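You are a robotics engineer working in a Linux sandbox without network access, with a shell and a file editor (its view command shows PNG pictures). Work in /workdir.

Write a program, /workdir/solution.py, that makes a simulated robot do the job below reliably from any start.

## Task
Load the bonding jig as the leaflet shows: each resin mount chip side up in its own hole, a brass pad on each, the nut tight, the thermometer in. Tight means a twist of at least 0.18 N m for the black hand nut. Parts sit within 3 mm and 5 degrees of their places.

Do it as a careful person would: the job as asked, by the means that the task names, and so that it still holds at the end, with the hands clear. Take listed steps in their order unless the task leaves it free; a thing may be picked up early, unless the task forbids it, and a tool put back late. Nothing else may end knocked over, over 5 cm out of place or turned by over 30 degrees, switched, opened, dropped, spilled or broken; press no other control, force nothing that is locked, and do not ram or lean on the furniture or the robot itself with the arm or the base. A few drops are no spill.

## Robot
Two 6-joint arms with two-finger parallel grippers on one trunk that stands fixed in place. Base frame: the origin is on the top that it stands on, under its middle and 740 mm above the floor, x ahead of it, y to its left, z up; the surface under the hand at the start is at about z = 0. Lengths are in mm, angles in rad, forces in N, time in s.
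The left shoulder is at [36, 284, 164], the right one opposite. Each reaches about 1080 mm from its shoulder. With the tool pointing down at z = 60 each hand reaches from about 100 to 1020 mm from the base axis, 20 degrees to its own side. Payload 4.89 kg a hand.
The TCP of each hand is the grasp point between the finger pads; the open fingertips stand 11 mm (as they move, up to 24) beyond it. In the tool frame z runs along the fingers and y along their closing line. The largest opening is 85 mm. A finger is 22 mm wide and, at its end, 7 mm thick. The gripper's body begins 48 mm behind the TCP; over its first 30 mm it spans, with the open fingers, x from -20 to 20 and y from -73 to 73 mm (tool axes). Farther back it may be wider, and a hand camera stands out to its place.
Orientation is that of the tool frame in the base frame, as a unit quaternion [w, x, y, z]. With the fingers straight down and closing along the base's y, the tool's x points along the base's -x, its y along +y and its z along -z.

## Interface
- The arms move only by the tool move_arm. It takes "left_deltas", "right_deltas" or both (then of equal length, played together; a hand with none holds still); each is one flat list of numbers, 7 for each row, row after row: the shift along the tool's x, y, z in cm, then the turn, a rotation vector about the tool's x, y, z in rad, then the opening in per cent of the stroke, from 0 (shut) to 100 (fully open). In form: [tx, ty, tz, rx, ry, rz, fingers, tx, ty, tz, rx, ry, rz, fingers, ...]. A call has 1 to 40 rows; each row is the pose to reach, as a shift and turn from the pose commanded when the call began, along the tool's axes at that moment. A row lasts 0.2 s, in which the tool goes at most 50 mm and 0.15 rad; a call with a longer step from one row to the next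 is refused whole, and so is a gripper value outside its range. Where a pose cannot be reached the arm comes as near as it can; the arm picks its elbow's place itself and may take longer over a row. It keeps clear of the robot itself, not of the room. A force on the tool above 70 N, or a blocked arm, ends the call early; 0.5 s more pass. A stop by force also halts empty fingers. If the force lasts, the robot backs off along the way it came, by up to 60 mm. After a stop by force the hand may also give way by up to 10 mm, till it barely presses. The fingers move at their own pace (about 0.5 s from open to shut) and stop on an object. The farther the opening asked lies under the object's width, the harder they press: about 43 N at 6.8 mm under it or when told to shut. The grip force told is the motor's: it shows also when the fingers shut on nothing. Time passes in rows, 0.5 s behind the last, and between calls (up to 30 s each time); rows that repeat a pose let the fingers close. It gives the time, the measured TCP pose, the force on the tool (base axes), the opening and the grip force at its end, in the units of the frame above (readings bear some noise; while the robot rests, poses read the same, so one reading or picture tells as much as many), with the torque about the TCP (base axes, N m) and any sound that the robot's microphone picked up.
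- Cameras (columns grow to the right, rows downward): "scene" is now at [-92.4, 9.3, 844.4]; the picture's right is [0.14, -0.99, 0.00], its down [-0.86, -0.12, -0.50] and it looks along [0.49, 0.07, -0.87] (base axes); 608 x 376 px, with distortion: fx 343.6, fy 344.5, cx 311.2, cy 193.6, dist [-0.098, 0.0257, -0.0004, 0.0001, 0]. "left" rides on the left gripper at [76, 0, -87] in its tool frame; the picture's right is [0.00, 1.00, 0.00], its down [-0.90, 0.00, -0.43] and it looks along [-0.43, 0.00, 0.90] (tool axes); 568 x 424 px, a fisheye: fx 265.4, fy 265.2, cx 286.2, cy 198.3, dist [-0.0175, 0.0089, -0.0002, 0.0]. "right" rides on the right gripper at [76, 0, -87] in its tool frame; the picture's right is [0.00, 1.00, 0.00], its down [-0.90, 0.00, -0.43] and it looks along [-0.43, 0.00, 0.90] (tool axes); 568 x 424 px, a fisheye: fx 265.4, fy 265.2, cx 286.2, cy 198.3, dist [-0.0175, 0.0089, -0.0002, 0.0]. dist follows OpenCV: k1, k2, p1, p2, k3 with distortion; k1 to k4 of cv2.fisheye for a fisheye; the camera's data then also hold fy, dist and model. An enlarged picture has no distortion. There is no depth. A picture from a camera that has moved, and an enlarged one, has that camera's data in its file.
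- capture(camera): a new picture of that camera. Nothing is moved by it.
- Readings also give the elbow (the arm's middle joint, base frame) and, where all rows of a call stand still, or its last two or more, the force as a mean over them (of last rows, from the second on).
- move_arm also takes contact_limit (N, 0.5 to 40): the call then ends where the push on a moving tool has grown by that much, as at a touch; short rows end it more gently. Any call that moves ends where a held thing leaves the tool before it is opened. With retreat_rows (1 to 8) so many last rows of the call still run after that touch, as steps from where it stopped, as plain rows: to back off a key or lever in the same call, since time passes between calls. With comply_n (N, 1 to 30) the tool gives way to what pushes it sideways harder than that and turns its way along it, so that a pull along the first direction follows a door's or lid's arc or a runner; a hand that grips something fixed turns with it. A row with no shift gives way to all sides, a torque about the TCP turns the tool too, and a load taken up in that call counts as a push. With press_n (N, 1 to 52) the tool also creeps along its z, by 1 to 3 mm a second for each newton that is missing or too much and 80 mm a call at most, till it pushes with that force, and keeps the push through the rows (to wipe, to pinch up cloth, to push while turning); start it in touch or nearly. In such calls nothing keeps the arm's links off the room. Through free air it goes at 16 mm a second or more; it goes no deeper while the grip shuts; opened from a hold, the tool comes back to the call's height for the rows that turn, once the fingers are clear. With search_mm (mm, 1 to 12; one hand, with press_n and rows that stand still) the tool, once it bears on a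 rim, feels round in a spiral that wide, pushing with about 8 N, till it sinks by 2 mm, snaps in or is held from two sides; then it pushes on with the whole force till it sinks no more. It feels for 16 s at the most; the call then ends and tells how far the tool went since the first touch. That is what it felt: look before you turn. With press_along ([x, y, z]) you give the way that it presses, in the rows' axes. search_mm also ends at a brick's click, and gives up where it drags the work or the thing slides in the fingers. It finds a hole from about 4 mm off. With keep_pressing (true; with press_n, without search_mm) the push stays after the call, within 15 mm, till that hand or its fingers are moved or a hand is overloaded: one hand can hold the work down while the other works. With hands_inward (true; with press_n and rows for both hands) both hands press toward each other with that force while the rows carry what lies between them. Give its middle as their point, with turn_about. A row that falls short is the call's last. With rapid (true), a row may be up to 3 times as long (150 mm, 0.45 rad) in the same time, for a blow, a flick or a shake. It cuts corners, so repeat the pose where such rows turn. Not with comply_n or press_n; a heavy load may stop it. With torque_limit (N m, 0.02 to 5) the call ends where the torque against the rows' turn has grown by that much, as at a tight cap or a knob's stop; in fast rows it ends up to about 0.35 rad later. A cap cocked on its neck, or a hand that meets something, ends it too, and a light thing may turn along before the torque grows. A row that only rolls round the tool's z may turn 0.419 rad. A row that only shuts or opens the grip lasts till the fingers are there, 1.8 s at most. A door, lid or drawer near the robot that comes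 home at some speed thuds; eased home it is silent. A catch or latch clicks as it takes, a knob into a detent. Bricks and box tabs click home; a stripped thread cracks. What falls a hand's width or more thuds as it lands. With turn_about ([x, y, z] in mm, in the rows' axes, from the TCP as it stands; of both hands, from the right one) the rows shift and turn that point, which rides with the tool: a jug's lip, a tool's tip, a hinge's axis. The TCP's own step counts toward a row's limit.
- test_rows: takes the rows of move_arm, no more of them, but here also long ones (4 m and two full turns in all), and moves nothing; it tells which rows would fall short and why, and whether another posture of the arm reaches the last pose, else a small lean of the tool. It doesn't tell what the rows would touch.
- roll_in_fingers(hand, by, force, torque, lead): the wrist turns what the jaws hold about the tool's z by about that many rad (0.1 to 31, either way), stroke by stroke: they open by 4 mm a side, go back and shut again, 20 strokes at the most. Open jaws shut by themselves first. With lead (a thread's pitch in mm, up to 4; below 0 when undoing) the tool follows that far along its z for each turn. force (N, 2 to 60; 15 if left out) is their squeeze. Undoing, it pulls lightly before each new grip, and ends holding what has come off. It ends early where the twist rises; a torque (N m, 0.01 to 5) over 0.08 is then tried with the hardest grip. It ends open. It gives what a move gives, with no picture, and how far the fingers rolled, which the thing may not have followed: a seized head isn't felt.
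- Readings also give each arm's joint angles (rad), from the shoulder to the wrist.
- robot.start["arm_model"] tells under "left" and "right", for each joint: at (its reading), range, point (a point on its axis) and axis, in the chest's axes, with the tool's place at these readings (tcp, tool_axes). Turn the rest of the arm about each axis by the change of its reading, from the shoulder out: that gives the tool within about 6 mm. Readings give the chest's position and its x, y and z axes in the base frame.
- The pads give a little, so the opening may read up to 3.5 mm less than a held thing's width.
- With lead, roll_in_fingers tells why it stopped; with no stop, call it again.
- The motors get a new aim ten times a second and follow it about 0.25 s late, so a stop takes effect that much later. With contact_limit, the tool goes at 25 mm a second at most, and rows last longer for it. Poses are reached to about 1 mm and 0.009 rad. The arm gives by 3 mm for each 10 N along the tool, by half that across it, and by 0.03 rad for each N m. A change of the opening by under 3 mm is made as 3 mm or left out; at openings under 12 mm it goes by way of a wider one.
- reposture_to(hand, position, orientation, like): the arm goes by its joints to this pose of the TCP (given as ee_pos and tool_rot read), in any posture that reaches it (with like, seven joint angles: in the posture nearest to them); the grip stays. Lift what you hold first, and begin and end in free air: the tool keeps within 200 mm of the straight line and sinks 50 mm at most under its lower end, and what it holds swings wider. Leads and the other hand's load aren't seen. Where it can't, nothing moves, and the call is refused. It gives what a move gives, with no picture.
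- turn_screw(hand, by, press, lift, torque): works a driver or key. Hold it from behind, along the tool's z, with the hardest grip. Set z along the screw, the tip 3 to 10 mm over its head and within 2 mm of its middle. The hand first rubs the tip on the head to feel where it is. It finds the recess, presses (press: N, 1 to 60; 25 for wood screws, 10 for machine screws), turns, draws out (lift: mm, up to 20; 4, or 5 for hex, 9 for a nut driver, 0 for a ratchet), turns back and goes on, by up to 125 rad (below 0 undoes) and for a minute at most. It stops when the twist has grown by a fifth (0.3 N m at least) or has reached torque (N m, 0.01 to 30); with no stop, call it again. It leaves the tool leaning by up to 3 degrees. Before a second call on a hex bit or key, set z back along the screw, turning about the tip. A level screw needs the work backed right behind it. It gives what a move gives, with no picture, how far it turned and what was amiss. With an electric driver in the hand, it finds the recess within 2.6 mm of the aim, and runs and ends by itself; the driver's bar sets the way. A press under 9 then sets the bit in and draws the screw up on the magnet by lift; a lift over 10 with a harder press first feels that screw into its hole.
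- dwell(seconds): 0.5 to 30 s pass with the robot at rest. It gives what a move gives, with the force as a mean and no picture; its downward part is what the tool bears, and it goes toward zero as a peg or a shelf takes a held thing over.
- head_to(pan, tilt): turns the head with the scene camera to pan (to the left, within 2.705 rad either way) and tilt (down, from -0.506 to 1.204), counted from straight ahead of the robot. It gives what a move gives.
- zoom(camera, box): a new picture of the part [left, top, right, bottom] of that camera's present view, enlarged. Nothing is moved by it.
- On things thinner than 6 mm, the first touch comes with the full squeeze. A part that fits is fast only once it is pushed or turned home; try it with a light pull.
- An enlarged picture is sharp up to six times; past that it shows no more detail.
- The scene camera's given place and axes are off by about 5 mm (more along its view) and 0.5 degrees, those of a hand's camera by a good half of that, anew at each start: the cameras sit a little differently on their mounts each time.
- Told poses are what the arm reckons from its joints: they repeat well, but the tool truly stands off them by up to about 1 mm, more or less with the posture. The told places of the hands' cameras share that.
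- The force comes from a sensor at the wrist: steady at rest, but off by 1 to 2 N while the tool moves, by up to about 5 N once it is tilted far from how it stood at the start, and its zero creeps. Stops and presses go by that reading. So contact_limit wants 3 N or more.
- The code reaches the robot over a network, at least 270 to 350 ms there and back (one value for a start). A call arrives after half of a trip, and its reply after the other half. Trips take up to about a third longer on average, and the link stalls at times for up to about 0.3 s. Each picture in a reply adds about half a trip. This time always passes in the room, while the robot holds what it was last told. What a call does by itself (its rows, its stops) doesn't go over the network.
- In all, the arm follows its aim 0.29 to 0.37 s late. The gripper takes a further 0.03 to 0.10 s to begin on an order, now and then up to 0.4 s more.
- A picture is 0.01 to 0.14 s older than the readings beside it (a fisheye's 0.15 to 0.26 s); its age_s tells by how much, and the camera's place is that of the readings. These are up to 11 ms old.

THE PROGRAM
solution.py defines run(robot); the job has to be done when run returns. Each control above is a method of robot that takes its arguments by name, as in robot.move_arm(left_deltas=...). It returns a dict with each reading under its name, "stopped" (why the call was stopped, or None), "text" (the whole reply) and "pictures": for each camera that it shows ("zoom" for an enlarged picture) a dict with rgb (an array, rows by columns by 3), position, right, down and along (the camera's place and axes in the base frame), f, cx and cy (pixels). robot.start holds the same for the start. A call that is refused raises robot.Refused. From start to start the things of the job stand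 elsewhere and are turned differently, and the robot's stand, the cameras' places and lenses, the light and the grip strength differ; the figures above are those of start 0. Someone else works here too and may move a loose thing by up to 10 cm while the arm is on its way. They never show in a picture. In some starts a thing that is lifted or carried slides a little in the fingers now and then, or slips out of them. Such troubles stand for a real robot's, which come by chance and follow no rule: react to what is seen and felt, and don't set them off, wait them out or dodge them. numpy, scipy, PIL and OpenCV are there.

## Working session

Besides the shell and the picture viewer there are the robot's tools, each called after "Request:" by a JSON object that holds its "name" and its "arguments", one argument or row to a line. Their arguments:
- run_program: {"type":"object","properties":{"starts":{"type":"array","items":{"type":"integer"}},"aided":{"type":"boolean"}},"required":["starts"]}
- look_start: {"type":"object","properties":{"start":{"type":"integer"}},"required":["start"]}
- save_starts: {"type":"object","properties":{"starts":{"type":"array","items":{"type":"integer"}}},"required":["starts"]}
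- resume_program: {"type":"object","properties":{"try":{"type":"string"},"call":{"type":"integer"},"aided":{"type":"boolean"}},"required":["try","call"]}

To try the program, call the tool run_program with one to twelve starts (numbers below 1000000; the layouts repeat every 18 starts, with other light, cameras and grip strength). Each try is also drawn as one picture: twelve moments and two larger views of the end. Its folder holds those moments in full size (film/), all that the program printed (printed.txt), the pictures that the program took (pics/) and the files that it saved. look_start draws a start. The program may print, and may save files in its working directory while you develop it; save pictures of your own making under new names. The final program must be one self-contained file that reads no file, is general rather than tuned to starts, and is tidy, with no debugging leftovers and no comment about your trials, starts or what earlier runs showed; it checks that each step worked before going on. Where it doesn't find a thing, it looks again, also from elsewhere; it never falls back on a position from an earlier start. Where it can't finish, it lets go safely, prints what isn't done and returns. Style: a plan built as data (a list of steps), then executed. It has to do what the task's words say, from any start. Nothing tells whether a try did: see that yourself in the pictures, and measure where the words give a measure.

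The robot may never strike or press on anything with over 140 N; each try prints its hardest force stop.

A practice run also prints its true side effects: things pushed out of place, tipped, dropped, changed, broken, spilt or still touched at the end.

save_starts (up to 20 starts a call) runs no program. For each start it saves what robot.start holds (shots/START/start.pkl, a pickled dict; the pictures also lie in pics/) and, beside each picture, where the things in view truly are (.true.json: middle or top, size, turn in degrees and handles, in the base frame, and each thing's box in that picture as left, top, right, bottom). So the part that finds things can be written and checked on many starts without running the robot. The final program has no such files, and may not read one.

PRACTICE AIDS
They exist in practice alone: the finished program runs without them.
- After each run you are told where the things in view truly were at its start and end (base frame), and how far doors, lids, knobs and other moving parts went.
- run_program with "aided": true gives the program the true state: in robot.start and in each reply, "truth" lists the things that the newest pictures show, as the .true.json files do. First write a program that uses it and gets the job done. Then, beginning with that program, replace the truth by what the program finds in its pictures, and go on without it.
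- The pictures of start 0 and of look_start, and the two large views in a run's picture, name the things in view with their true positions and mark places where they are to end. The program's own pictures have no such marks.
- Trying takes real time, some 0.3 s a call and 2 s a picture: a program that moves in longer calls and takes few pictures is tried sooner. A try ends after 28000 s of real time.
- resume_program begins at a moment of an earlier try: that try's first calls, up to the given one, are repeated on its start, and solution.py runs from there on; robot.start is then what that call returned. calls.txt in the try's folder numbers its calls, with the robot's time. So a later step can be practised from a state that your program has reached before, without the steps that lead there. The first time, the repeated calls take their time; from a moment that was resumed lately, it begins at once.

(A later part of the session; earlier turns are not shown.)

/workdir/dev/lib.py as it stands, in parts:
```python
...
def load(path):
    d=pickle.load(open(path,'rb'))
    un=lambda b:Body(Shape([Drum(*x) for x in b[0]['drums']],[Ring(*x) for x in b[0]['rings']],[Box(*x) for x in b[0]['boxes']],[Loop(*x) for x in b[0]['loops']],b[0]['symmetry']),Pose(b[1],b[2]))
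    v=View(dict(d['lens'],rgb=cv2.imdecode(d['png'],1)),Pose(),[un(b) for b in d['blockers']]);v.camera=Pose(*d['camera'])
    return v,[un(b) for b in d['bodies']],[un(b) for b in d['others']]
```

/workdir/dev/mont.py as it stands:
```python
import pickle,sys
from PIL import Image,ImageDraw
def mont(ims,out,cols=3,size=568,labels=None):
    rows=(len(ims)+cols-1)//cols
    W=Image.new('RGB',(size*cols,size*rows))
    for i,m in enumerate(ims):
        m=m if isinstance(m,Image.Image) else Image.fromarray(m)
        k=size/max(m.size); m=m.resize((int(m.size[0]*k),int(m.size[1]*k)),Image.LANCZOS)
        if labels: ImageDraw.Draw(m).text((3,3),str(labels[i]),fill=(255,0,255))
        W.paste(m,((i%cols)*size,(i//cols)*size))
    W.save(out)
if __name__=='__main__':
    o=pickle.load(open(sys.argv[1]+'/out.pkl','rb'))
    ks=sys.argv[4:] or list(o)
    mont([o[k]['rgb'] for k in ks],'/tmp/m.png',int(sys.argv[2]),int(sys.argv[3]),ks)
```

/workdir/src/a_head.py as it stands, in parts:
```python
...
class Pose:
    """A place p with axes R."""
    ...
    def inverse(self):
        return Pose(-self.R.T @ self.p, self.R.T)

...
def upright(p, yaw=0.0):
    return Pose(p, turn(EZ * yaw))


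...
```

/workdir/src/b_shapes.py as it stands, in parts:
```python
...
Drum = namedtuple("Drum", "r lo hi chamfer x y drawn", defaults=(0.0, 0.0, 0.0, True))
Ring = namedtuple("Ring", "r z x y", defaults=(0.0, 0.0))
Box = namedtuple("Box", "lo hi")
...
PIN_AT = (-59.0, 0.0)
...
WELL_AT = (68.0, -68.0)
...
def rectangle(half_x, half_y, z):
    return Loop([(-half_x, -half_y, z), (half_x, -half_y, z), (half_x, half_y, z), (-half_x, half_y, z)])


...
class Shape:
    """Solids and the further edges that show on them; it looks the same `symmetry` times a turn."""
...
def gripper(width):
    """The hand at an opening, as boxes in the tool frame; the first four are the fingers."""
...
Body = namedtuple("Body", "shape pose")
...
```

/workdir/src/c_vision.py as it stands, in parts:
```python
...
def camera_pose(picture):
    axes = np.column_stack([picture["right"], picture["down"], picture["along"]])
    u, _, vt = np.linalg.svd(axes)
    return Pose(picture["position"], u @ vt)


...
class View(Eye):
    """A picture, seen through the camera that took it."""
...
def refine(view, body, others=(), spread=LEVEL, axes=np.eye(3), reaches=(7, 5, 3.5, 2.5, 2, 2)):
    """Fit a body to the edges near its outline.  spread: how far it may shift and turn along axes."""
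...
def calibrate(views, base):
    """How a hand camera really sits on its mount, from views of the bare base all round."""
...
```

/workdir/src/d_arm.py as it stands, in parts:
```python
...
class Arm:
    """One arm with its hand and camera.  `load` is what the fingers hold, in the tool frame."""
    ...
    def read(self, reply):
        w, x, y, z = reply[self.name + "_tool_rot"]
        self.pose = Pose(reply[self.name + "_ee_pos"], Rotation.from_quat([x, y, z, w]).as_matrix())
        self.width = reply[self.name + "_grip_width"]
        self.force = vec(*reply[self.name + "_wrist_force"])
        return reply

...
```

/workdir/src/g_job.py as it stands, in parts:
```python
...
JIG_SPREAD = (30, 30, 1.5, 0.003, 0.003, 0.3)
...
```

```bash
cd /workdir && cat src/g_job.py; cat dev/debug.py dev/lib.py dev/build.py dev/t_plan.py
```

```text
# ---------------------------------------------------------------------------------------------
# The job

@dataclass(eq=False)
class Step:
    """A part and its seat in the jig's frame.  rests_on: the earlier step whose part guides it there."""
    name: str
    kind: Kind
    colour: str
    seat: tuple
    rests_on: str = None
    screwed: bool = False


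MOUNT_COLOURS = MOUNTS.colours
PLAN = [
    Step("locating disc", DISCS, "pale", (0, 0, BASE_TOP)),
    *[Step(f"{colour} mount", MOUNTS, colour, (*hole_place(k), BASE_TOP), "locating disc")
      for k, colour in enumerate(MOUNT_COLOURS)],
    *[Step(f"pad on the {colour} mount", PADS, "brass", (*hole_place(k), 37), f"{colour} mount")
      for k, colour in enumerate(MOUNT_COLOURS)],
    Step("pressure plate", PLATES, "pale", (0, 0, 50)),
    Step("buffer sleeve", SLEEVES, "red", (0, 0, 72)),
    Step("washer", WASHERS, "pale", (0, 0, 88)),
    Step("hand nut", NUTS, "black", (0, 0, 93), screwed=True),
    Step("thermometer", THERMOMETERS, "pale", (*WELL_AT, 21.4)),
]
TRIES = 6
TIGHT = 0.3
JIG_SPREAD = (30, 30, 1.5, 0.003, 0.003, 0.3)


class Job:
    def __init__(self, robot):
        self.robot = robot
        self.scene = Scene()
        self.arms = [Arm(robot, name) for name in HANDS]

    # -- Getting ready

    def prepare(self):
        for arm in self.arms:
            arm.go(Pose((*arm.pose.p[:2], max(arm.pose.p[2], 420)), arm.pose.R))
        for arm in self.arms:
            arm.follow([arm.arc(arm.pose, self.parking(arm))])
        pan, tilt = self.robot.start["head pan, tilt"]
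        for look in (None, (0, 1.05), (0.4, 1.0), (-0.4, 1.0)):
            if look:
                self.robot.head_to(pan=look[0], tilt=look[1])
            if self.scene.find_jig_and_leaflet(View(self.robot.capture(camera="scene")["pictures"]["scene"])):
                break
        else:
            raise Trouble("the jig and its leaflet were not found")
        for arm in self.arms[::-1]:
            self.take_turn(arm)
            self.calibrate(arm)
            self.survey(self.scene.jig.p + arm.side * 255 * EY)

    @staticmethod
    def parking(arm):
        return Pose(arm.foot * (1, 1, 0) + (500, 50 * arm.side, 440), hand_axes(0))

    def take_turn(self, arm):
        """Make this the working arm, with the other one out of its way."""
        self.arms.sort(key=lambda other: other is not arm)
        self.park(self.arms[1])

    def park(self, arm):
        if apart(arm.pose, self.parking(arm))[0] > 20:
            arm.travel(self.parking(arm), self.scene.relief())

    def calibrate(self, arm):
        """Learn how the hand's camera sits, from the bare base seen from three sides."""
        scene = self.scene
        for _ in range(3):
            views = []
            for yaw in (-2.1, 0, 2.1):
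                pose = Pose(scene.jig.p + 205 * EZ + 20 * heading(yaw), hand_axes(yaw - 0.6 * arm.side))
                pose = Pose(scene.jig.p + 205 * EZ, pose.R)
                arm.travel(pose, scene.relief())
                if not views:
                    self.find_jig(arm, quarters=4)
                views.append(arm.look(scene.jig.p + 30 * EZ, 130))
            error, jig = calibrate(views, scene.jig)
            fits = [refine(view, Body(BASE, jig), spread=JIG_SPREAD) for view in views]
            note("calibrated", arm.name, error.p, rotvec_of(error.R) * 1000, jig.p, jig.yaw, [(round(f.quality, 2), f.pose.p - jig.p) for f in fits])  # dbg
            if all(fit.quality > 0.5 and apart(fit.pose, jig)[0] < 1.5 for fit in fits):
                arm.mount_error, scene.jig = error, jig
                return
        raise Trouble(f"the {arm.name} camera could not be calibrated")

    # -- Looking

    def find_jig(self, arm, quarters=1):
        """Find the jig in a wide picture, wherever it has been pushed."""
        scene = self.scene
        view, shape = arm.look(scene.jig.p, 300), scene.assembly().shape
        guesses = [upright(p, scene.jig.yaw + yaw) for p in tiles(scene.jig.p, 110, 110, 55) for yaw in (-0.2, -0.1, 0, 0.1, 0.2)]
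        rough = locate(view, shape, guesses, 40, spread=STANDING).pose
        fit = max((refine(view, Body(shape, rough @ upright((0, 0, 0), k * np.pi / 2)), spread=STANDING)
                   for k in range(quarters)), key=lambda fit: fit.quality)
        note("find_jig", fit.pose.p, fit.pose.yaw, fit.quality)  # dbg
        show("findjig", view, [Body(shape, fit.pose)])  # dbg
        if fit.quality < 0.35:
            raise Trouble("the jig was not found")
        scene.jig = upright(fit.pose.p * (1, 1, 0), fit.pose.yaw)

    def vantage(self, arm, relief, start, body):
        """The pose near start from which the camera sees most of a body."""
        def worth(pose):
            if arm.posture(pose)[1] < 0 or relief.lift(pose.to_world(points), 12) > -10:
                return -np.inf
            return np.log(len(arm.eye(pose).outline(body, spacing=6)[0]) + 1) - 0.004 * apart(pose, start)[0]

        points = arm.points(arm.load)
        shifts = [0 * EX] + [r * heading(a) for r in (60, 120) for a in np.arange(8) * np.pi / 4]
        return max((start.shifted(shift) for shift in shifts), key=worth)

    def measure_jig(self, arm, hand_in_jig):
        """Look at the jig from near a pose given in its frame, till it is seen where it is thought to be."""
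        scene = self.scene
        for _ in range(4):
            relief, jig = scene.relief(), scene.assembly()
            arm.travel(self.vantage(arm, relief, scene.jig @ hand_in_jig, jig), relief)
            view = arm.look(scene.jig.p + 35 * EZ, 125)
            fit = locate(view, jig.shape, [jig.pose], 10, spread=JIG_SPREAD)
            note("jig", fit.pose.p, fit.pose.yaw, rotvec_of(swing(EZ, fit.pose.axis)) * 1000, fit.quality, fit.count)  # dbg
            show("jig", view, [Body(jig.shape, fit.pose)])  # dbg
            if fit.quality < 0.42:
                self.find_jig(arm)
                continue
            scene.jig = upright(fit.pose.p * (1, 1, 0), fit.pose.yaw)
            if level_distance(fit.pose.p, jig.pose.p) < 5:
                return view, fit.pose
        raise Trouble("the jig could not be measured")

    def measure_load(self, arm):
        """See how the part really sits in the fingers."""
        shape, believed = arm.load.shape, arm.pose @ arm.load.pose
        view = arm.look(middle_of(Body(shape, believed)), 1.1 * shape.radius + 22)
        view.blockers.pop()
        x, y, z = arm.pose.R.T
        pinch = arm.pose.p + z * (fingertip(arm.width) - 5)
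        guesses = [believed.turned(turn(y * angle), pinch) for angle in (0, -0.12, 0.12, -0.3, 0.3)]
        fit = locate(view, shape, guesses, 9, spread=(4, 1, 4, 0.02, 0.2, 0.05), axes=arm.pose.R, plane=(x, z))
        change = arm.pose.inverse() @ fit.pose
        note("load", change.p - arm.load.pose.p, np.degrees(rotvec_of(change.R @ arm.load.pose.R.T)), fit.quality, fit.count, arm.width)  # dbg
        show("load", view, [Body(shape, fit.pose)])  # dbg
        if fit.quality < 0.35:
            raise Trouble("the part in the fingers could not be made out")
        arm.load = Body(shape, change)

    def survey(self, middle, fallen=None):
        """Look down on the table round a point."""
        relief = self.scene.relief()
        options = [(abs(yaw) + lean + level_distance(middle, arm.foot) / 200, arm,
                    Pose(middle * (1, 1, 0) + 20 * heading(yaw) + 290 * EZ, hand_axes(yaw, lean)))
                   for arm in self.arms for yaw in np.arange(-5, 7) * np.pi / 6 for lean in (0, 0.3)]
        for _, arm, pose in sorted(options, key=lambda option: option[0]):
            if arm.posture(pose)[1] > 0 and relief.lift(pose.to_world(arm.points()), 12) < -10:
                self.take_turn(arm)
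                arm.travel(pose, relief)
                self.scene.survey(arm.look(middle, 230), middle, fallen)
                note("survey", middle, [(s.kind.colours[0] if len(s.kind.colours) < 2 else max(s.likeness, key=s.likeness.get), round(s.kind.shape.radius), s.pose.p.round(), round(s.quality, 2)) for s in self.scene.loose])  # dbg
                return

    def seek(self, step, near=None):
        """The step's part as last seen; if there is none, look round for it."""
        jig = self.scene.jig.p
        side = 1 if step.kind in (DISCS, MOUNTS, THERMOMETERS) else -1
        spots = [near] if near is not None else []
        spots += [jig + (x, y * side, 0) for x, y in ((0, 255), (30, 400), (-110, 130), (0, -255), (-110, -130), (30, -400))]
        while not (seen := self.scene.sighting(step.kind, step.colour)):
            if not spots:
                self.scene.mistaken.clear()
                raise Trouble("it was not found")
            self.survey(spots.pop(0), step.kind)
        return seen

    # -- Handling

    def choose(self, seen, target, symmetry):
        """The best transfer that the robot itself says it can carry out."""
        relief = self.scene.relief(seen)
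        for transfer in islice(transfers(self.arms, relief, seen, target, symmetry), 30):
            _, arm, _, pick, place = transfer
            self.take_turn(arm)
            over_pick, over_place = pick.shifted(EZ * HOVER), place.shifted(EZ * HOVER)
            try:
                legs = [*arm.route(arm.pose, over_pick, relief), straight(over_pick, pick),
                        *arm.route(pick, over_place, relief), straight(over_place, place)]
            except Trouble:
                continue
            counts = (1, 12, 1, 1, 1, 12, 1, 1)
            if arm.reaches([leg(k / count) for leg, count in zip(legs, counts) for k in range(1, count + 1)]):
                note("transfer", arm.name, "cost", transfer.cost, "rank", transfer.rank, "lean", np.pi - pick.tilt, np.pi - place.tilt, "roll", arm.posture(pick), arm.posture(place))  # dbg
                return transfer
            note("unreachable", arm.name, transfer.cost)  # dbg
        return None

    def plan_transfer(self, step, seen):
        """How to bring a part to its seat or, where that can't be done in one go, to a better place first."""
        scene, shape = self.scene, seen.kind.shape
        direct = self.choose(seen, scene.jig @ Pose(step.seat), shape.symmetry)
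        if direct and not (seen.kind is WASHERS and direct.rank):
            return direct, None
        spot = scene.free_spot(shape.radius, (seen.middle + scene.jig.p) / 2 if not direct else seen.middle)
        rest = upright(spot) if seen.pose.tilt < 2.2 else fallen_poses(shape, spot)[1]
        aside = self.choose(seen, rest, ROUND)
        if not aside:
            raise Trouble("no way to take hold of it")
        return aside, rest

    def approach(self, step):
        """Bring a hand over the step's part, with the part freshly measured."""
        scene, near = self.scene, None
        for _ in range(5):
            seen = self.seek(step, near)
            transfer, _ = self.plan_transfer(step, seen)
            arm, near = transfer.arm, seen.middle
            arm.travel(transfer.pick.shifted(EZ * HOVER), scene.relief())
            if scene.examine(arm.look(near, seen.kind.shape.radius + 30), seen, step.colour):
                return seen
            scene.loose.remove(seen)
            scene.mistaken.append(seen)
        raise Trouble("it was not where it seemed to be")

    def pick(self, transfer, seen):
        arm, kind, pose = transfer.arm, seen.kind, transfer.pick
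        arm.opening = open_width(kind)
        arm.travel(pose.shifted(EZ * HOVER), self.scene.relief())
        arm.go(pose.shifted(EZ * (kind.shape.height - kind.depths[transfer.rank] + 8)))
        if kind is WASHERS:
            arm.feel(pose.shifted(3 * EZ), step=5)
            touched = arm.feel(pose.shifted(-4 * EZ), limit=5, step=1)
            note("floor", touched, arm.pose.p - pose.p)  # dbg
            if touched:
                arm.go(arm.pose.shifted(EZ * (fingertip(kind.width) - fingertip(arm.width) + 0.5)))
        elif arm.feel(pose, step=5):
            raise Trouble("the fingers met something")
        if apart(arm.pose, pose)[0] > 2.5:
            raise Trouble("the fingers met something")
        arm.set_opening(0)
        note("grip", arm.width, arm.pose.p - pose.p, arm.force)  # dbg
        if not kind.width - 5 < arm.width < kind.width + 2.5:
            raise Trouble("the fingers did not get hold of it")
        held = arm.pose.inverse() @ seen.pose
        arm.load = Body(kind.shape, held.shifted(-EY * (held.to_world(EZ * kind.depths[0])[1])))
        self.scene.loose.remove(seen)

    def hand_for(self, arm, target, planned):
        """The hand's pose that brings its load to a target, as near to the planned one as its symmetry allows."""
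        period = 2 * np.pi / arm.load.shape.symmetry
        spin = (target.inverse() @ planned @ arm.load.pose).yaw
        if arm.load.shape.symmetry < NUT.symmetry:
            spin = round(spin / period) * period
        return target @ upright((0, 0, 0), spin) @ arm.load.pose.inverse()

    def set_in(self, step, arm, place):
        """Carry the load to the jig and lower it into its seat."""
        scene, shape = self.scene, step.kind.shape
        place = scene.jig.inverse() @ place
        for attempt in range(3):
            view, jig = self.measure_jig(arm, place.shifted(EZ * (POST_TOP + 15 - step.seat[2])))
            self.measure_load(arm)
            seat = upright(jig.to_world(vec(*step.seat)), jig.yaw)
            if step.rests_on:
                guide = scene.seated[step.rests_on]
                others = [Body(body.shape, jig @ body.pose) for body in (Body(BASE, Pose()), *scene.seated.values()) if body is not guide]
                fit = refine(view, Body(guide.shape, jig @ guide.pose), others, (0.7, 0.7, 1e-4, 1e-6, 1e-6, 0.01))
                centre = vec(*step.seat) if guide.shape is DISC else vec(0, 0, step.seat[2])
                guided = fit.pose.to_world(centre - EZ * BASE_TOP)
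                note("guide", guided - seat.p, fit.quality, fit.count)  # dbg
                seat = upright(guided, jig.yaw) if fit.quality > 0.4 else seat
            relief = scene.relief()
            entry = POST_TOP - step.seat[2] if step.screwed else relief.lift(seat.to_world(part_points(shape)), 4)
            goal = self.hand_for(arm, seat, scene.jig @ place)
            arm.travel(goal.shifted(EZ * (entry + 25)), relief)
            arm.go(goal.shifted(EZ * (entry + 4)))
            note("above", arm.pose.p - goal.p - EZ * (entry + 4), "entry", entry, arm.force)  # dbg
            if step.screwed:
                arm.feel(goal.shifted(EZ * (entry - 6)), step=1.2)
                note("nut at", arm.pose.p - goal.p - EZ * entry, arm.force)  # dbg
                return self.screw(arm, goal)
            touched = arm.feel(goal.shifted(-2.5 * EZ))
            gap = (arm.pose.p - goal.p)[2]
            note("lowered", touched, arm.pose.p - goal.p, arm.force)  # dbg
            if gap < step.kind.play + 1.8:
                return
        raise Trouble("it did not go into its seat")

    def screw(self, arm, goal):
        arm.load = None
        for _ in range(8):
            reply = arm.read(self.robot.roll_in_fingers(hand=arm.name, by=31, force=15, torque=TIGHT, lead=THREAD_PITCH))
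            note("roll", arm.pose.p - goal.p, {k: v for k, v in reply.items() if not k.startswith(("left", "right", "chest", "head", "text", "truth", "pictures"))})  # dbg
            if reply["stopped"]:
                break

    def let_go(self, arm, width):
        """Open the fingers and draw the hand up."""
        arm.load = None
        arm.set_opening(width)
        arm.go(arm.pose.shifted(45 * EZ))
        arm.opening = FULL_OPENING

    def set_aside(self, arm, kind, rest, planned):
        """Put the load down on a tray."""
        goal = self.hand_for(arm, rest, planned)
        arm.travel(goal.shifted(15 * EZ), self.scene.relief())
        arm.feel(goal.shifted(-4 * EZ), limit=5)
        self.scene.loose.append(Sighting(kind, arm.pose @ arm.load.pose, 1.0, self.held_likeness))
        self.let_go(arm, open_width(kind))

    def check(self, step, arm):
        """See that the part sits in its seat, and note it there."""
        scene, shape = self.scene, step.kind.shape
        start = Pose((*arm.pose.p[:2], max(arm.pose.p[2], POST_TOP + 50)), arm.pose.R)
        scene.seated[step.name] = Body(shape, Pose(step.seat))
        try:
            view, jig = self.measure_jig(arm, scene.jig.inverse() @ start)
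        finally:
            del scene.seated[step.name]
        others = [Body(scene.assembly().shape, jig)]
        seat = jig @ Pose(step.seat)
        fit = locate(view, shape, spun(shape, seat) if step.screwed else [seat], 2, others, (0.6, 0.6, 6, 0.15, 0.15, 0.1))
        found = jig.inverse() @ fit.pose
        note("check", found.p - step.seat, np.degrees(found.tilt), np.degrees(found.yaw), fit.quality, fit.count)  # dbg
        show("check", view, [Body(shape, fit.pose)], others)  # dbg
        scene.seated[step.name] = Body(shape, upright((*found.p[:2], step.seat[2]), found.yaw))

    def attempt(self, step):
        seen = self.approach(step)
        transfer, rest = self.plan_transfer(step, seen)
        self.held_likeness = seen.likeness
        self.pick(transfer, seen)
        if rest:
            self.set_aside(transfer.arm, seen.kind, rest, transfer.place)
            return False
        self.set_in(step, transfer.arm, transfer.place)
        self.let_go(transfer.arm, open_width(step.kind) + 6 * step.screwed)
        self.check(step, transfer.arm)
        return True

    def carry_out(self, step):
        for _ in range(TRIES):
            note("==", step.name)  # dbg
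            try:
                if self.attempt(step):
                    return
            except Trouble as trouble:
                print(f"{step.name}: {trouble}")
                raise
        raise Trouble(f"the {step.name} would not go in")


def run(robot):
    robot = Logged(robot)  # dbg
    job = Job(robot)
    try:
        job.prepare()
        for step in PLAN:
            job.carry_out(step)
    except Trouble as trouble:
        print(f"Stopped: {trouble}")
    for arm in job.arms:
        job.park(arm)
    finish()  # dbg


import time as _time, pickle as _pickle, os as _os
_LOG = open("log.txt", "w")
_STATE = dict(n=0, t=0.0, t0=_time.time(), truth=None)


def _fmt(v):
    if isinstance(v, np.ndarray):
        return "[" + ",".join("%.2f" % x if abs(x - round(x)) > 1e-9 else "%d" % x for x in v.ravel()) + "]"
    if isinstance(v, (float, np.floating)):
        return "%.3f" % v
    if isinstance(v, (list, tuple)):
        return "(" + " ".join(_fmt(x) for x in v) + ")"
    return str(v)


def note(*a):
    _LOG.write("%4d %6.1f %4d " % (_STATE.get("calls", 0), _STATE["t"], _time.time() - _STATE["t0"]) + " ".join(_fmt(v) for v in a) + "\n")
    _LOG.flush()


def show(name, view, bodies, others=()):
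    _STATE["n"] += 1
    im = view.rgb.copy()
    for b in bodies:
        for u in view.project(b.pose.to_world(view.outline(b, others)[0])):
            cv2.circle(im, (int(u[0] * 16), int(u[1] * 16)), 10, (0, 255, 0), -1, cv2.LINE_AA, 4)
    _os.makedirs("dbg", exist_ok=True)
    stem = "dbg/%03d_%s" % (_STATE["n"], name)
    cv2.imwrite(stem + ".jpg", im[..., ::-1], [cv2.IMWRITE_JPEG_QUALITY, 90])
    pack = lambda b: (dict(drums=[tuple(d) for d in b.shape.drums], rings=[tuple(d) for d in b.shape.rings], boxes=[tuple(d) for d in b.shape.boxes], loops=[tuple(d) for d in b.shape.loops], symmetry=b.shape.symmetry), b.pose.p, b.pose.R)
    lens = {k: v for k, v in view.lens.items() if k != "rgb"}
    _pickle.dump(dict(lens=lens, png=cv2.imencode(".png", view.rgb)[1], camera=(view.camera.p, view.camera.R), blockers=[pack(b) for b in view.blockers], bodies=[pack(b) for b in bodies], others=[pack(b) for b in others]), open(stem + ".pkl", "wb"))
    note("      pic", stem)


class Logged:
    def __init__(self, robot):
        self._r, self.start, self.Refused = robot, robot.start, robot.Refused

    def __getattr__(self, name):
        def call(**kw):
            reply = getattr(self._r, name)(**kw)
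            _STATE["calls"] = _STATE.get("calls", 0) + 1
            _STATE["t"] = reply.get("t", _STATE["t"])
            if reply.get("stopped") and "contact_limit" not in kw:
                note("   STOPPED", name, reply["stopped"])
            extra = {k: v for k, v in reply.items() if "sound" in k or "heard" in k}
            if extra:
                note("   SOUND", extra)
            if name == "test_rows" and "short" in reply["text"]:
                note("   ", reply["text"][-200:])
            return reply
        return call


def finish():
    note("finished")
import glob,pickle,sys,os
sys.path.insert(0,'/workdir/dev')
def note(*a): pass
def show(*a): pass
for _f in sorted(glob.glob('/workdir/src/*.py')):
    exec(compile(open(_f).read(),_f,'exec'))
from mont import mont
np.set_printoptions(precision=2,suppress=True,linewidth=200)
def draw(view,bodies,others=(),k=1,im=None,col=(0,255,0)):
    if im is None: im=cv2.resize(view.rgb,None,fx=k,fy=k,interpolation=cv2.INTER_CUBIC)
    for b in bodies:
        l,n=view.outline(b,[o for o in others if o is not b])
        for u in (view.project(b.pose.to_world(l))+.5)*k-.5:
            cv2.circle(im,(int(u[0]*16),int(u[1]*16)),12,col,-1,cv2.LINE_AA,4)
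    return im
def load(path):
    d=pickle.load(open(path,'rb'))
    un=lambda b:Body(Shape([Drum(*x) for x in b[0]['drums']],[Ring(*x) for x in b[0]['rings']],[Box(*x) for x in b[0]['boxes']],[Loop(*x) for x in b[0]['loops']],b[0]['symmetry']),Pose(b[1],b[2]))
    v=View(dict(d['lens'],rgb=cv2.imdecode(d['png'],1)),Pose(),[un(b) for b in d['blockers']]);v.camera=Pose(*d['camera'])
    return v,[un(b) for b in d['bodies']],[un(b) for b in d['others']]
import glob,sys,re
final='final' in sys.argv
parts=[open(f).read() for f in sorted(glob.glob('/workdir/src/*.py'))]
s=''.join(parts)
if final: s=''.join(l for l in s.splitlines(True) if not l.rstrip().endswith('# dbg'))
else:
    s+=open('/workdir/dev/debug.py').read()
    for a in sys.argv[1:]: s+='\n'+open(a).read()
compile(s,'solution.py','exec')
open('/workdir/solution.py','w').write(s);print(len(s.splitlines()),'lines')
exec(open('/workdir/dev/lib.py').read())
import time,json
class R: pass
ims=[]
for s in [int(a) for a in sys.argv[1:]]:
    r=R();r.start=pickle.load(open(f'shots/{s}/start.pkl','rb'));job=Job(r);sc=job.scene
    o=pickle.load(open(f'runs/006_start{s}/out.pkl','rb'))
    t0=time.time();ok=sc.find_jig_and_leaflet(View(o['scene']));print(s,ok,sc.jig.p,sc.leaflet.p,round(time.time()-t0,1))
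    b=o['L']['tcp']-(20,270,290);sc.jig=upright(b*(1,1,0))
    for k,side in(('L',1),('R',-1)):
        c=o[k];v=View(c,Pose(),[Body(gripper(85),Pose(c['tcp'],c['R']))]);t0=time.time()
        sc.survey(v,sc.jig.p+side*255*EY)
        if k=='L' and not sc.sighting(THERMOMETERS,'pale'): sc.survey(v,sc.jig.p+side*255*EY,THERMOMETERS);print('fallen search')
        ims.append(draw(v,[x.body for x in sc.loose]+[Body(TRAY,t) for t in sc.trays]))
    print(len(sc.loose),len(sc.trays),round(time.time()-t0,1))
    for a in job.arms:a.pose=job.parking(a)
    line=''
    for step in PLAN:
        seen=sc.sighting(step.kind,step.colour)
        if not seen: line+=f' | {step.name} MISSING';continue
        if seen.pose.tilt<.1: seen.pose=upright((*seen.pose.p[:2],Relief(sc.fixtures()).under(seen.pose.p)),seen.pose.yaw)
        t0=time.time();t=next(transfers(job.arms,sc.relief(seen),seen,sc.jig@Pose(step.seat),step.kind.shape.symmetry),None)
        if t: line+=f' | {step.name[:3]} q{seen.quality:.2f} {t.arm.name[0]} c{t.cost:.1f} r{t.rank} l{np.pi-t.pick.tilt:.2f}';job.arms.sort(key=lambda a:a is not t.arm);t.arm.pose=t.place
        else: line+=f' | {step.name} NONE {seen.pose.p}'
        sc.loose.remove(seen);sc.seated[step.name]=Body(step.kind.shape,Pose(step.seat))
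    print(line,'left over',[(round(x.kind.shape.radius),x.pose.p,round(x.quality,2)) for x in sc.loose])
mont(ims,'/tmp/m.png',4,420)
```

```bash
cd /workdir && ls runs/010_start0 && tail -40 runs/010_start0/log.txt | cut -c1-260; tail -15 runs/010_start0/calls.txt | cut -c1-300; ls runs/010_start0/dbg | tail -20
```

```text
calls.txt
dbg
film
film.png
log.txt
pics
printed.txt
solution.py
 228  452.5  587 transfer right cost 0.636 rank 0 lean 0.000 0.000 roll (0.019 190.402) (-0.407 282.530)
 232  460.8  594 grip 14.100 [0.41,0.16,0.12] [0,-0.10,0.80]
 234  464.8  601 jig [390.67,69.48,0.35] 0.001 [-0.65,0.82,0] 0.729 826
 234  464.8  601       pic dbg/061_jig
 235  464.8  603 load [-0.18,-0.38,-0.15] [-0.08,0.26,-0.00] 0.647 239 14.100
 235  464.8  603       pic dbg/062_load
 235  464.8  603 guide [-0.28,1.94,-0.00] 0.651 43
 237  469.7  607 above [-0.46,-0.23,-0.05] entry 2.670 [-0.10,-0.20,-0.70]
 238  471.8  613 lowered True [0.04,0.17,0.72] [-0.70,-1.20,1.20]
 242  477.1  621 jig [390.70,69.42,0.03] 0.001 [-0.99,1.54,0] 0.714 858
 242  477.1  621       pic dbg/063_jig
 242  477.1  621 check [-0.17,1.44,0.14] 1.312 -0.001 0.814 88
 242  477.1  621       pic dbg/064_check
 242  477.1  621 == pad on the red mount
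 243  477.1  622 transfer right cost 0.466 rank 0 lean 0.000 0.000 roll (-0.059 136.554) (0.104 282.063)
 245  481.6  626 examine [354.45,-180.58,7.71] 0.780 0.678
 245  481.6  626    -> [354.45,-180.60,8.00] 0.000 0.625
 245  481.6  626       pic dbg/065_examine
 246  481.6  627 transfer right cost 0.466 rank 0 lean 0.000 0.000 roll (-0.057 137.559) (0.104 282.063)
 250  490.0  633 grip 14.100 [0.05,0.30,0.22] [-1.20,-0.30,1.20]
 252  494.2  641 jig [390.44,69.66,0.76] 0.001 [-0.27,0.92,0] 0.663 829
 252  494.2  641       pic dbg/066_jig
 253  494.2  642 load [0.04,-0.37,-0.59] [-0.53,0.14,-0.16] 0.679 230 14.100
 253  494.2  642       pic dbg/067_load
 253  494.2  642 guide [0.19,0.39,0.00] 0.684 56
 255  499.3  647 above [-0.30,-0.30,-0.11] entry 2.232 [-0.30,-0.40,-0.30]
 256  501.6  653 lowered True [0.20,0.60,0.93] [-0.80,-0.50,0.60]
 260  507.0  660 jig [390.72,69.73,0.27] 0.004 [-1.56,2.04,0] 0.660 1086
 260  507.0  660       pic dbg/068_jig
 260  507.0  660 check [-0.32,0.11,0.55] 0.777 0.002 0.702 104
 260  507.0  660       pic dbg/069_check
 260  507.0  660 == pressure plate
 261  507.0  661 transfer right cost 0.944 rank 0 lean 0.200 0.200 roll (0.371 284.859) (0.037 248.599)
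 263  511.2  664 examine [465.76,-118.25,7.52] 0.117 0.883
 263  511.2  664    -> [465.69,-118.33,8.00] 0.000 0.857
 263  511.2  664       pic dbg/070_examine
 264  511.2  665 transfer right cost 0.931 rank 0 lean 0.200 0.200 roll (0.371 285.099) (0.037 248.599)
 268  519.7  672 grip 30.000 [0.17,0.39,-0.22] [-1.40,-0.60,1.30]
 269  522.0  676    STOPPED move_arm stopped in row 7 (right hand): the held thing left the tool; the commanded pose is now the measured one
 270  526.7  681 finished
256 501.6 s move_arm
257 503.2 s move_arm
258 505.0 s move_arm
259 507.0 s move_arm
260 507.3 s zoom
261 508.4 s test_rows
262 511.2 s move_arm
263 511.6 s zoom
264 512.7 s test_rows
265 514.3 s move_arm
266 516.0 s move_arm
267 518.1 s move_arm
268 519.7 s move_arm
269 522.0 s move_arm
270 526.7 s move_arm
061_jig.jpg
061_jig.pkl
062_load.jpg
062_load.pkl
063_jig.jpg
063_jig.pkl
064_check.jpg
064_check.pkl
065_examine.jpg
065_examine.pkl
066_jig.jpg
066_jig.pkl
067_load.jpg
067_load.pkl
068_jig.jpg
068_jig.pkl
069_check.jpg
069_check.pkl
070_examine.jpg
070_examine.pkl
```

View /workdir/start0/pics/000_scene.png

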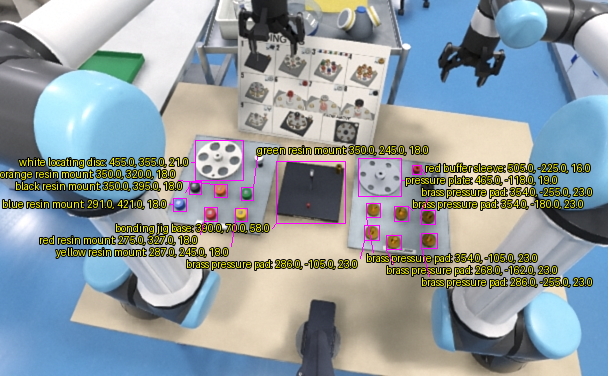

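```bash
cd /workdir && cat dev/mont.py; python - <<'E'
import cv2,sys
sys.path.insert(0,'dev')
from mont import mont
ims=[cv2.imread(f'runs/010_start0/dbg/{n}.jpg')[...,::-1].copy() for n in ('066_jig','067_load','069_check','070_examine')]
print([i.shape for i in ims])
mont(ims,'/tmp/m.png',2,640)
E
ls runs/010_start0/film; cat runs/010_start0/printed.txt
```

```text
import pickle,sys
from PIL import Image,ImageDraw
def mont(ims,out,cols=3,size=568,labels=None):
    rows=(len(ims)+cols-1)//cols
    W=Image.new('RGB',(size*cols,size*rows))
    for i,m in enumerate(ims):
        m=m if isinstance(m,Image.Image) else Image.fromarray(m)
        k=size/max(m.size); m=m.resize((int(m.size[0]*k),int(m.size[1]*k)),Image.LANCZOS)
        if labels: ImageDraw.Draw(m).text((3,3),str(labels[i]),fill=(255,0,255))
        W.paste(m,((i%cols)*size,(i//cols)*size))
    W.save(out)
if __name__=='__main__':
    o=pickle.load(open(sys.argv[1]+'/out.pkl','rb'))
    ks=sys.argv[4:] or list(o)
    mont([o[k]['rgb'] for k in ks],'/tmp/m.png',int(sys.argv[2]),int(sys.argv[3]),ks)
[(568, 568, 3), (568, 568, 3), (568, 568, 3), (568, 568, 3)]
00_0s.png
01_27s.png
02_58s.png
03_82s.png
04_112s.png
05_142s.png
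06_184s.png
07_228s.png
08_283s.png
09_359s.png
10_446s.png
11_527s.png
pressure plate: the part slipped out of the fingers
Stopped: the part slipped out of the fingers
```

View /tmp/m.png

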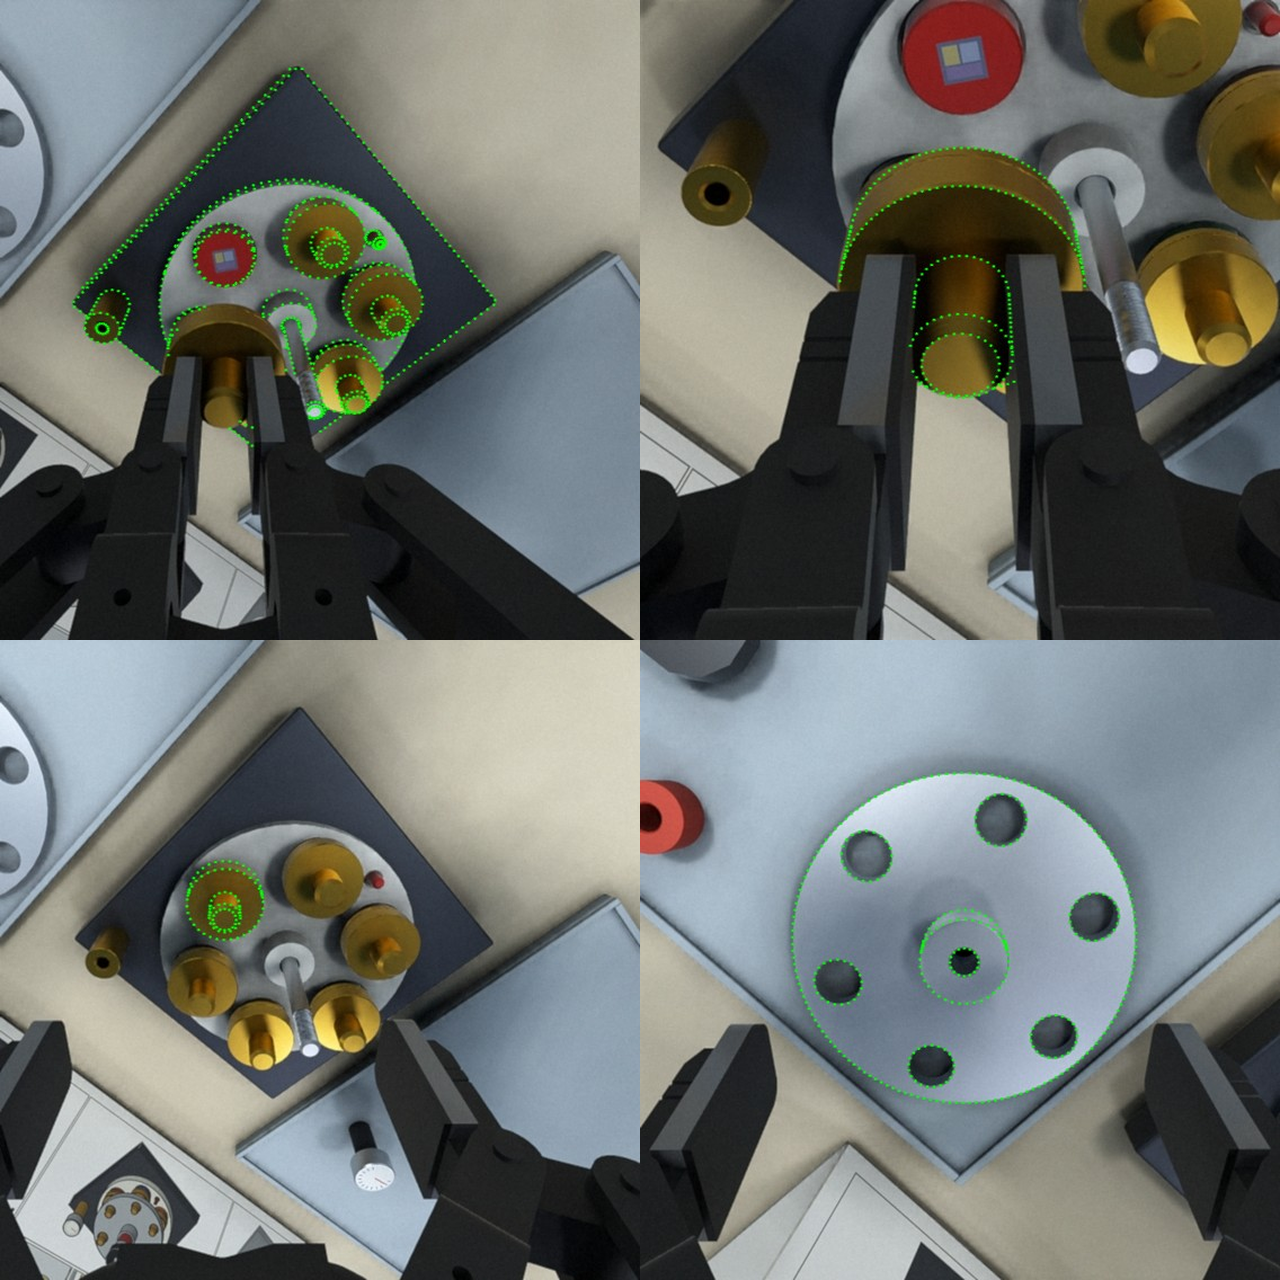

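```bash
cd /workdir && head -14 runs/010_start0/log.txt | cut -c1-420; ls runs/010_start0/pics | head -30; cat runs/010_start0/pics/$(ls runs/010_start0/pics | grep json | sed -n 3p); grep -E " load " runs/010_start0/log.txt | cut -c1-120; cat runs/010_start0/calls.txt | head -30
```

```text
   5   11.1   13 scene [392.98,76.39,0] 0.652 [576.58,122.16,0.00] -0.054 0.837
   7   19.7   22 find_jig [390.48,64.57,-5.83] 0.001 0.831
   7   19.7   22       pic dbg/001_findjig
  12   33.6   36 calibrated right [0.38,-1.93,-7.22] [0.56,0.32,0.29] [390.67,69.33,0] 0.001 ((0.840 [0.04,-0.04,-0.19]) (0.800 [-0.03,-0.04,0.09]) (0.810 [-0.01,0.03,-0.09]))
  14   41.6   48       pic dbg/002_survey
  14   41.6   48 survey [390.67,-185.67,0] ((pale 62 [466,-118,5] 0.810) (red 12 [506,-226,7] 0.880) (black 19 [447,-255,7] 0.830) (brass 18 [268,-163,7] 0.790) (brass 18 [286,-106,7] 0.780) (brass 18 [286,-257,7] 0.770) (brass 18 [355,-257,7] 0.750) (pale 14 [495,-283,8] 0.710) (brass 18 [354,-106,7] 0.680) (brass 18 [354,-181,7] 0.610))
  17   57.8   63 find_jig [391.46,71.58,-3.85] -0.004 0.827
  17   57.8   63       pic dbg/003_findjig
  22   71.7   78 calibrated left [0.92,2.57,-3.28] [-2.05,-1.05,-0.88] [390.22,70.16,0] -0.003 ((0.790 [0.02,0.07,0.02]) (0.840 [0.08,-0.03,-0.28]) (0.820 [-0.05,-0.05,0.08]))
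  24   77.0   88       pic dbg/004_survey
  24   77.0   88 survey [390.22,325.16,0] ((pale 62 [466,-118,5] 0.810) (red 12 [506,-226,7] 0.880) (black 19 [447,-255,7] 0.830) (brass 18 [268,-163,7] 0.790) (brass 18 [286,-106,7] 0.780) (brass 18 [286,-257,7] 0.770) (brass 18 [355,-257,7] 0.750) (pale 14 [495,-283,8] 0.710) (brass 18 [354,-106,7] 0.680) (brass 18 [354,-181,7] 0.610) (pale 69 [456,355,8] 0.900) (brass 15 [351,321,8] 0.930) (blue 15 [292,422,8] 0.8
  24   77.0   88 == locating disc
  25   77.0   92 transfer left cost 1.870 rank 0 lean 0.550 0.550 roll (-0.115 232.506) (0.356 275.061)
  27   85.2   96 examine [454.77,355.01,8.79] 0.137 0.934
000_left.json
000_left.png
000_right.json
000_right.png
000_scene.json
000_scene.png
006_scene.json
006_scene.png
009_zoom.json
009_zoom.png
010_zoom.json
010_zoom.png
013_zoom.json
013_zoom.png
016_zoom.json
016_zoom.png
019_zoom.json
019_zoom.png
024_zoom.json
024_zoom.png
025_zoom.json
025_zoom.png
028_zoom.json
028_zoom.png
031_zoom.json
031_zoom.png
034_zoom.json
034_zoom.png
038_zoom.json
038_zoom.png
{"position": [-92.4, 9.3, 844.4], "right": [0.1364, -0.9907, 0.0], "down": [-0.8592, -0.1183, -0.4978], "along": [0.4931, 0.0679, -0.8673], "f": 343.6, "cx": 311.2, "cy": 193.6, "fy": 344.5, "dist": [-0.098, 0.0257, -0.0004, 0.0001, 0], "model": "radial", "age_s": 0.037}  35   97.7  115 load [0.73,0.27,-0.17] [-0.02,0.01,-0.02] 0.914 235 25.800
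  54  142.3  175 load [0.13,0.31,0.14] [0.03,-0.38,0.04] 0.693 270 30.000
  72  174.2  220 load [-0.76,0.23,0.60] [-0.23,-0.90,-0.01] 0.696 274 29.600
  90  203.8  260 load [-0.81,0.28,4.17] [-0.07,-0.77,-0.01] 0.716 264 29.300
 108  236.5  302 load [-1.25,0.09,0.48] [-0.05,-0.80,-0.00] 0.714 273 29.600
 126  269.1  345 load [-0.78,0.32,1.07] [-0.14,-0.54,-0.00] 0.653 274 29.600
 144  301.8  392 load [-0.35,0.25,0.59] [-0.06,-0.50,-0.08] 0.688 270 29.600
 163  339.2  442 load [0.65,-0.44,-0.29] [-0.24,0.54,0.00] 0.647 241 13.700
 181  368.6  479 load [0.11,-0.45,0.15] [-0.32,0.51,0.02] 0.689 228 14.100
 199  401.3  520 load [-0.07,-0.43,10.80] [-0.51,0.99,0.02] 0.704 237 13.700
 217  434.7  563 load [-0.43,-0.59,0.34] [0.08,0.48,-0.00] 0.707 223 14.100
 235  464.8  603 load [-0.18,-0.38,-0.15] [-0.08,0.26,-0.00] 0.647 239 14.100
 253  494.2  642 load [0.04,-0.37,-0.59] [-0.53,0.14,-0.16] 0.679 230 14.100
1 2.0 s move_arm
2 4.6 s move_arm
3 8.1 s move_arm
4 11.1 s move_arm
5 11.4 s capture
6 19.7 s move_arm
7 20.1 s zoom
8 21.4 s zoom
9 27.4 s move_arm
10 27.7 s zoom
11 33.6 s move_arm
12 34.0 s zoom
13 41.6 s move_arm
14 42.0 s zoom
15 50.6 s move_arm
16 57.8 s move_arm
17 58.1 s zoom
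18 59.4 s zoom
19 65.3 s move_arm
20 65.7 s zoom
21 71.7 s move_arm
22 72.0 s zoom
23 77.0 s move_arm
24 77.3 s zoom
25 82.3 s test_rows
26 85.2 s move_arm
27 85.5 s zoom
28 86.5 s test_rows
29 88.2 s move_arm
30 90.0 s move_arm
```

```bash
cd /workdir && cat > dev/t_base.py <<'E'
exec(open('/workdir/dev/lib.py').read())
import json
from PIL import Image
def pic(n):
    d=json.load(open(f'runs/010_start0/pics/{n:03d}_zoom.json'));d['rgb']=np.array(Image.open(f'runs/010_start0/pics/{n:03d}_zoom.png').convert('RGB'));return d
def mk(top,half,pin,well,post=116):
    return Shape(drums=[Drum(4, top, post, 1.2), Drum(3, top, pin, 1.5, *PIN_AT), Drum(8.8, top, well, 0.3, *WELL_AT)],
    rings=[Ring(3, well, *WELL_AT)],boxes=[Box((-half, -half, 0), (half, half, top))],loops=[rectangle(half, half, top), rectangle(half, half, 0)], symmetry=1)
st=pickle.load(open('shots/0/start.pkl','rb'))
class R: start=st
for hand,ns in(('right',(10,13,16)),('left',(25,28,31))):
    arm=Arm(R,hand)
    for top,half,pin,well in((20,84.8,41,48.7),(20,85,41,48.7),(21,85,42,49.7),(21,84.8,42,49.7),(20.5,85,41.5,49),(21,85,41,48.7),(22,85,43,50.5)):
        BASE=mk(top,half,pin,well)
        vs=[]
        for n in ns:
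            p=pic(n);tool=camera_pose(p)@arm.mount.inverse();vs.append(View(p,Pose(),[Body(gripper(85),tool)]))
        e,j=calibrate(vs,upright((390.5,70,0)))
        for v in vs:v.camera=v.told@e
        print(hand,top,half,e.p,j.p,[round(refine(v,Body(BASE,j),spread=JIG_SPREAD).quality,3) for v in vs])
E
python dev/t_base.py
```

```text
right 20 84.8 [ 0.39 -1.93 -7.22] [390.67  69.33   0.  ] [0.842, 0.803, 0.81]
right 20 85 [ 0.39 -2.   -7.81] [390.67  69.32   0.  ] [0.837, 0.803, 0.807]
right 21 85 [ 0.4  -2.24 -8.71] [390.67  69.32   0.  ] [0.834, 0.803, 0.806]
right 21 84.8 [ 0.4  -2.23 -8.12] [390.67  69.33   0.  ] [0.84, 0.804, 0.807]
right 20.5 85 [ 0.4  -2.13 -8.24] [390.67  69.31   0.  ] [0.835, 0.803, 0.806]
right 21 85 [ 0.4  -2.37 -8.6 ] [390.69  69.31   0.  ] [0.814, 0.796, 0.802]
right 22 85 [ 0.41 -2.34 -9.59] [390.68  69.31   0.  ] [0.826, 0.797, 0.801]
left 20 84.8 [ 0.92  2.57 -3.28] [390.21  70.17   0.  ] [0.793, 0.838, 0.822]
left 20 85 [ 0.94  2.57 -3.86] [390.22  70.15   0.  ] [0.789, 0.838, 0.818]
left 21 85 [ 0.96  2.37 -4.78] [390.22  70.14   0.  ] [0.791, 0.841, 0.815]
left 21 84.8 [ 0.94  2.35 -4.2 ] [390.21  70.16   0.  ] [0.796, 0.842, 0.817]
left 20.5 85 [ 0.96  2.45 -4.3 ] [390.23  70.14   0.  ] [0.79, 0.842, 0.815]
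left 21 85 [ 0.96  2.31 -4.71] [390.24  70.12   0.  ] [0.778, 0.834, 0.811]
left 22 85 [ 0.97  2.13 -5.68] [390.22  70.12   0.  ] [0.789, 0.846, 0.807]
```

```bash
cd /workdir && grep -E " (check|lowered|guide|above) " runs/010_start0/log.txt | cut -c17-120
```

```text
 above [-0.83,0.05,0.22] entry 96.036 [1.30,0.80,-2.20]
 lowered True [-0.23,-0.05,1.66] [1.20,0.60,-2.70]
 check [0.32,0.06,1.41] 0.347 0.108 0.878 314
 guide [0.53,0.05,-0.00] 0.791 257
 above [-0.91,-0.04,-0.30] entry 8.824 [-0.20,-0.40,0.20]
 lowered True [0.39,-0.34,2.72] [1.10,0,0.60]
 check [-0.25,0.03,0.40] 1.907 -0.001 0.764 42
 guide [0.53,0.03,0.00] 0.715 281
 above [0.12,0.24,0.38] entry 9.201 [-0.60,0.10,-0.30]
 lowered True [0.02,-0.36,2.98] [-0.10,0,0.50]
 check [1.69,-0.03,0.64] 1.131 -0.002 0.732 55
 guide [0.85,0.06,-0.00] 0.794 256
 above [0.09,-0.52,-0.18] entry 8.991 [-0.10,-0.70,0.60]
 lowered True [-0.11,0.08,0.31] [-0.60,-0.20,0.80]
 check [1.69,0.11,0.54] 1.591 -0.002 0.706 59
 guide [0.54,0.09,0.00] 0.744 239
 above [-0.01,-0.30,-0.18] entry 9.153 [0.50,-0.30,-0.30]
 lowered True [0.19,-0.50,2.97] [0.50,0.30,1]
 check [-0.11,0.04,2.06] 1.250 -0.000 0.810 45
 guide [0.41,0.26,0.00] 0.739 226
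 above [-0.02,-0.50,-0.07] entry 9.058 [0.20,-0.30,0]
 lowered True [-0.02,0.30,1.68] [-0.30,-0.40,0.50]
 check [-0.38,2.47,1.24] 4.116 0.004 0.594 43
 guide [0.29,0.41,-0.00] 0.668 198
 above [0.45,-0.11,0.07] entry 9.163 [-0.60,0.30,-0.70]
 lowered True [-0.05,-0.31,2.73] [0.70,0.10,0.60]
 check [-0.03,0.02,0.56] 0.308 -0.001 0.770 41
 guide [0.20,0.30,0.00] 0.681 53
 above [-0.12,-0.26,0.28] entry 3.189 [-1.50,0,-1]
 lowered True [-0.12,0.44,1.37] [-0.20,-0.40,1.10]
 check [-0.03,0.92,0.69] 0.809 0.010 0.836 106
 guide [1.40,0.31,-0.00] 0.594 55
 above [0.03,0.43,0.15] entry 3.209 [-0.90,-0.40,-0.30]
 lowered True [-0.27,0.63,1.25] [0.10,0.10,0.70]
 check [1.12,0.49,-0.10] 0.805 0.002 0.804 102
 guide [1.45,0.32,-0.00] 0.665 43
 above [0.11,0.29,-0.59] entry 2.812 [-0.50,-0.10,-1.20]
 lowered False [0.31,-0.31,0.02] [-1.20,-0.20,4.90]
 check [1.73,0.08,-0.46] 0.337 0.003 0.754 88
 guide [0.23,0.20,-0.00] 0.807 43
 above [-0.63,-0.08,-0.24] entry 2.928 [-0.50,-0.30,-0.40]
 lowered False [0.97,0.52,0.59] [-2.30,-0.50,5.30]
 check [0.06,-0.18,2.50] 1.054 0.007 0.677 89
 guide [-0.28,1.94,-0.00] 0.651 43
 above [-0.46,-0.23,-0.05] entry 2.670 [-0.10,-0.20,-0.70]
 lowered True [0.04,0.17,0.72] [-0.70,-1.20,1.20]
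 check [-0.17,1.44,0.14] 1.312 -0.001 0.814 88
 guide [0.19,0.39,0.00] 0.684 56
 above [-0.30,-0.30,-0.11] entry 2.232 [-0.30,-0.40,-0.30]
 lowered True [0.20,0.60,0.93] [-0.80,-0.50,0.60]
 check [-0.32,0.11,0.55] 0.777 0.002 0.702 104
```

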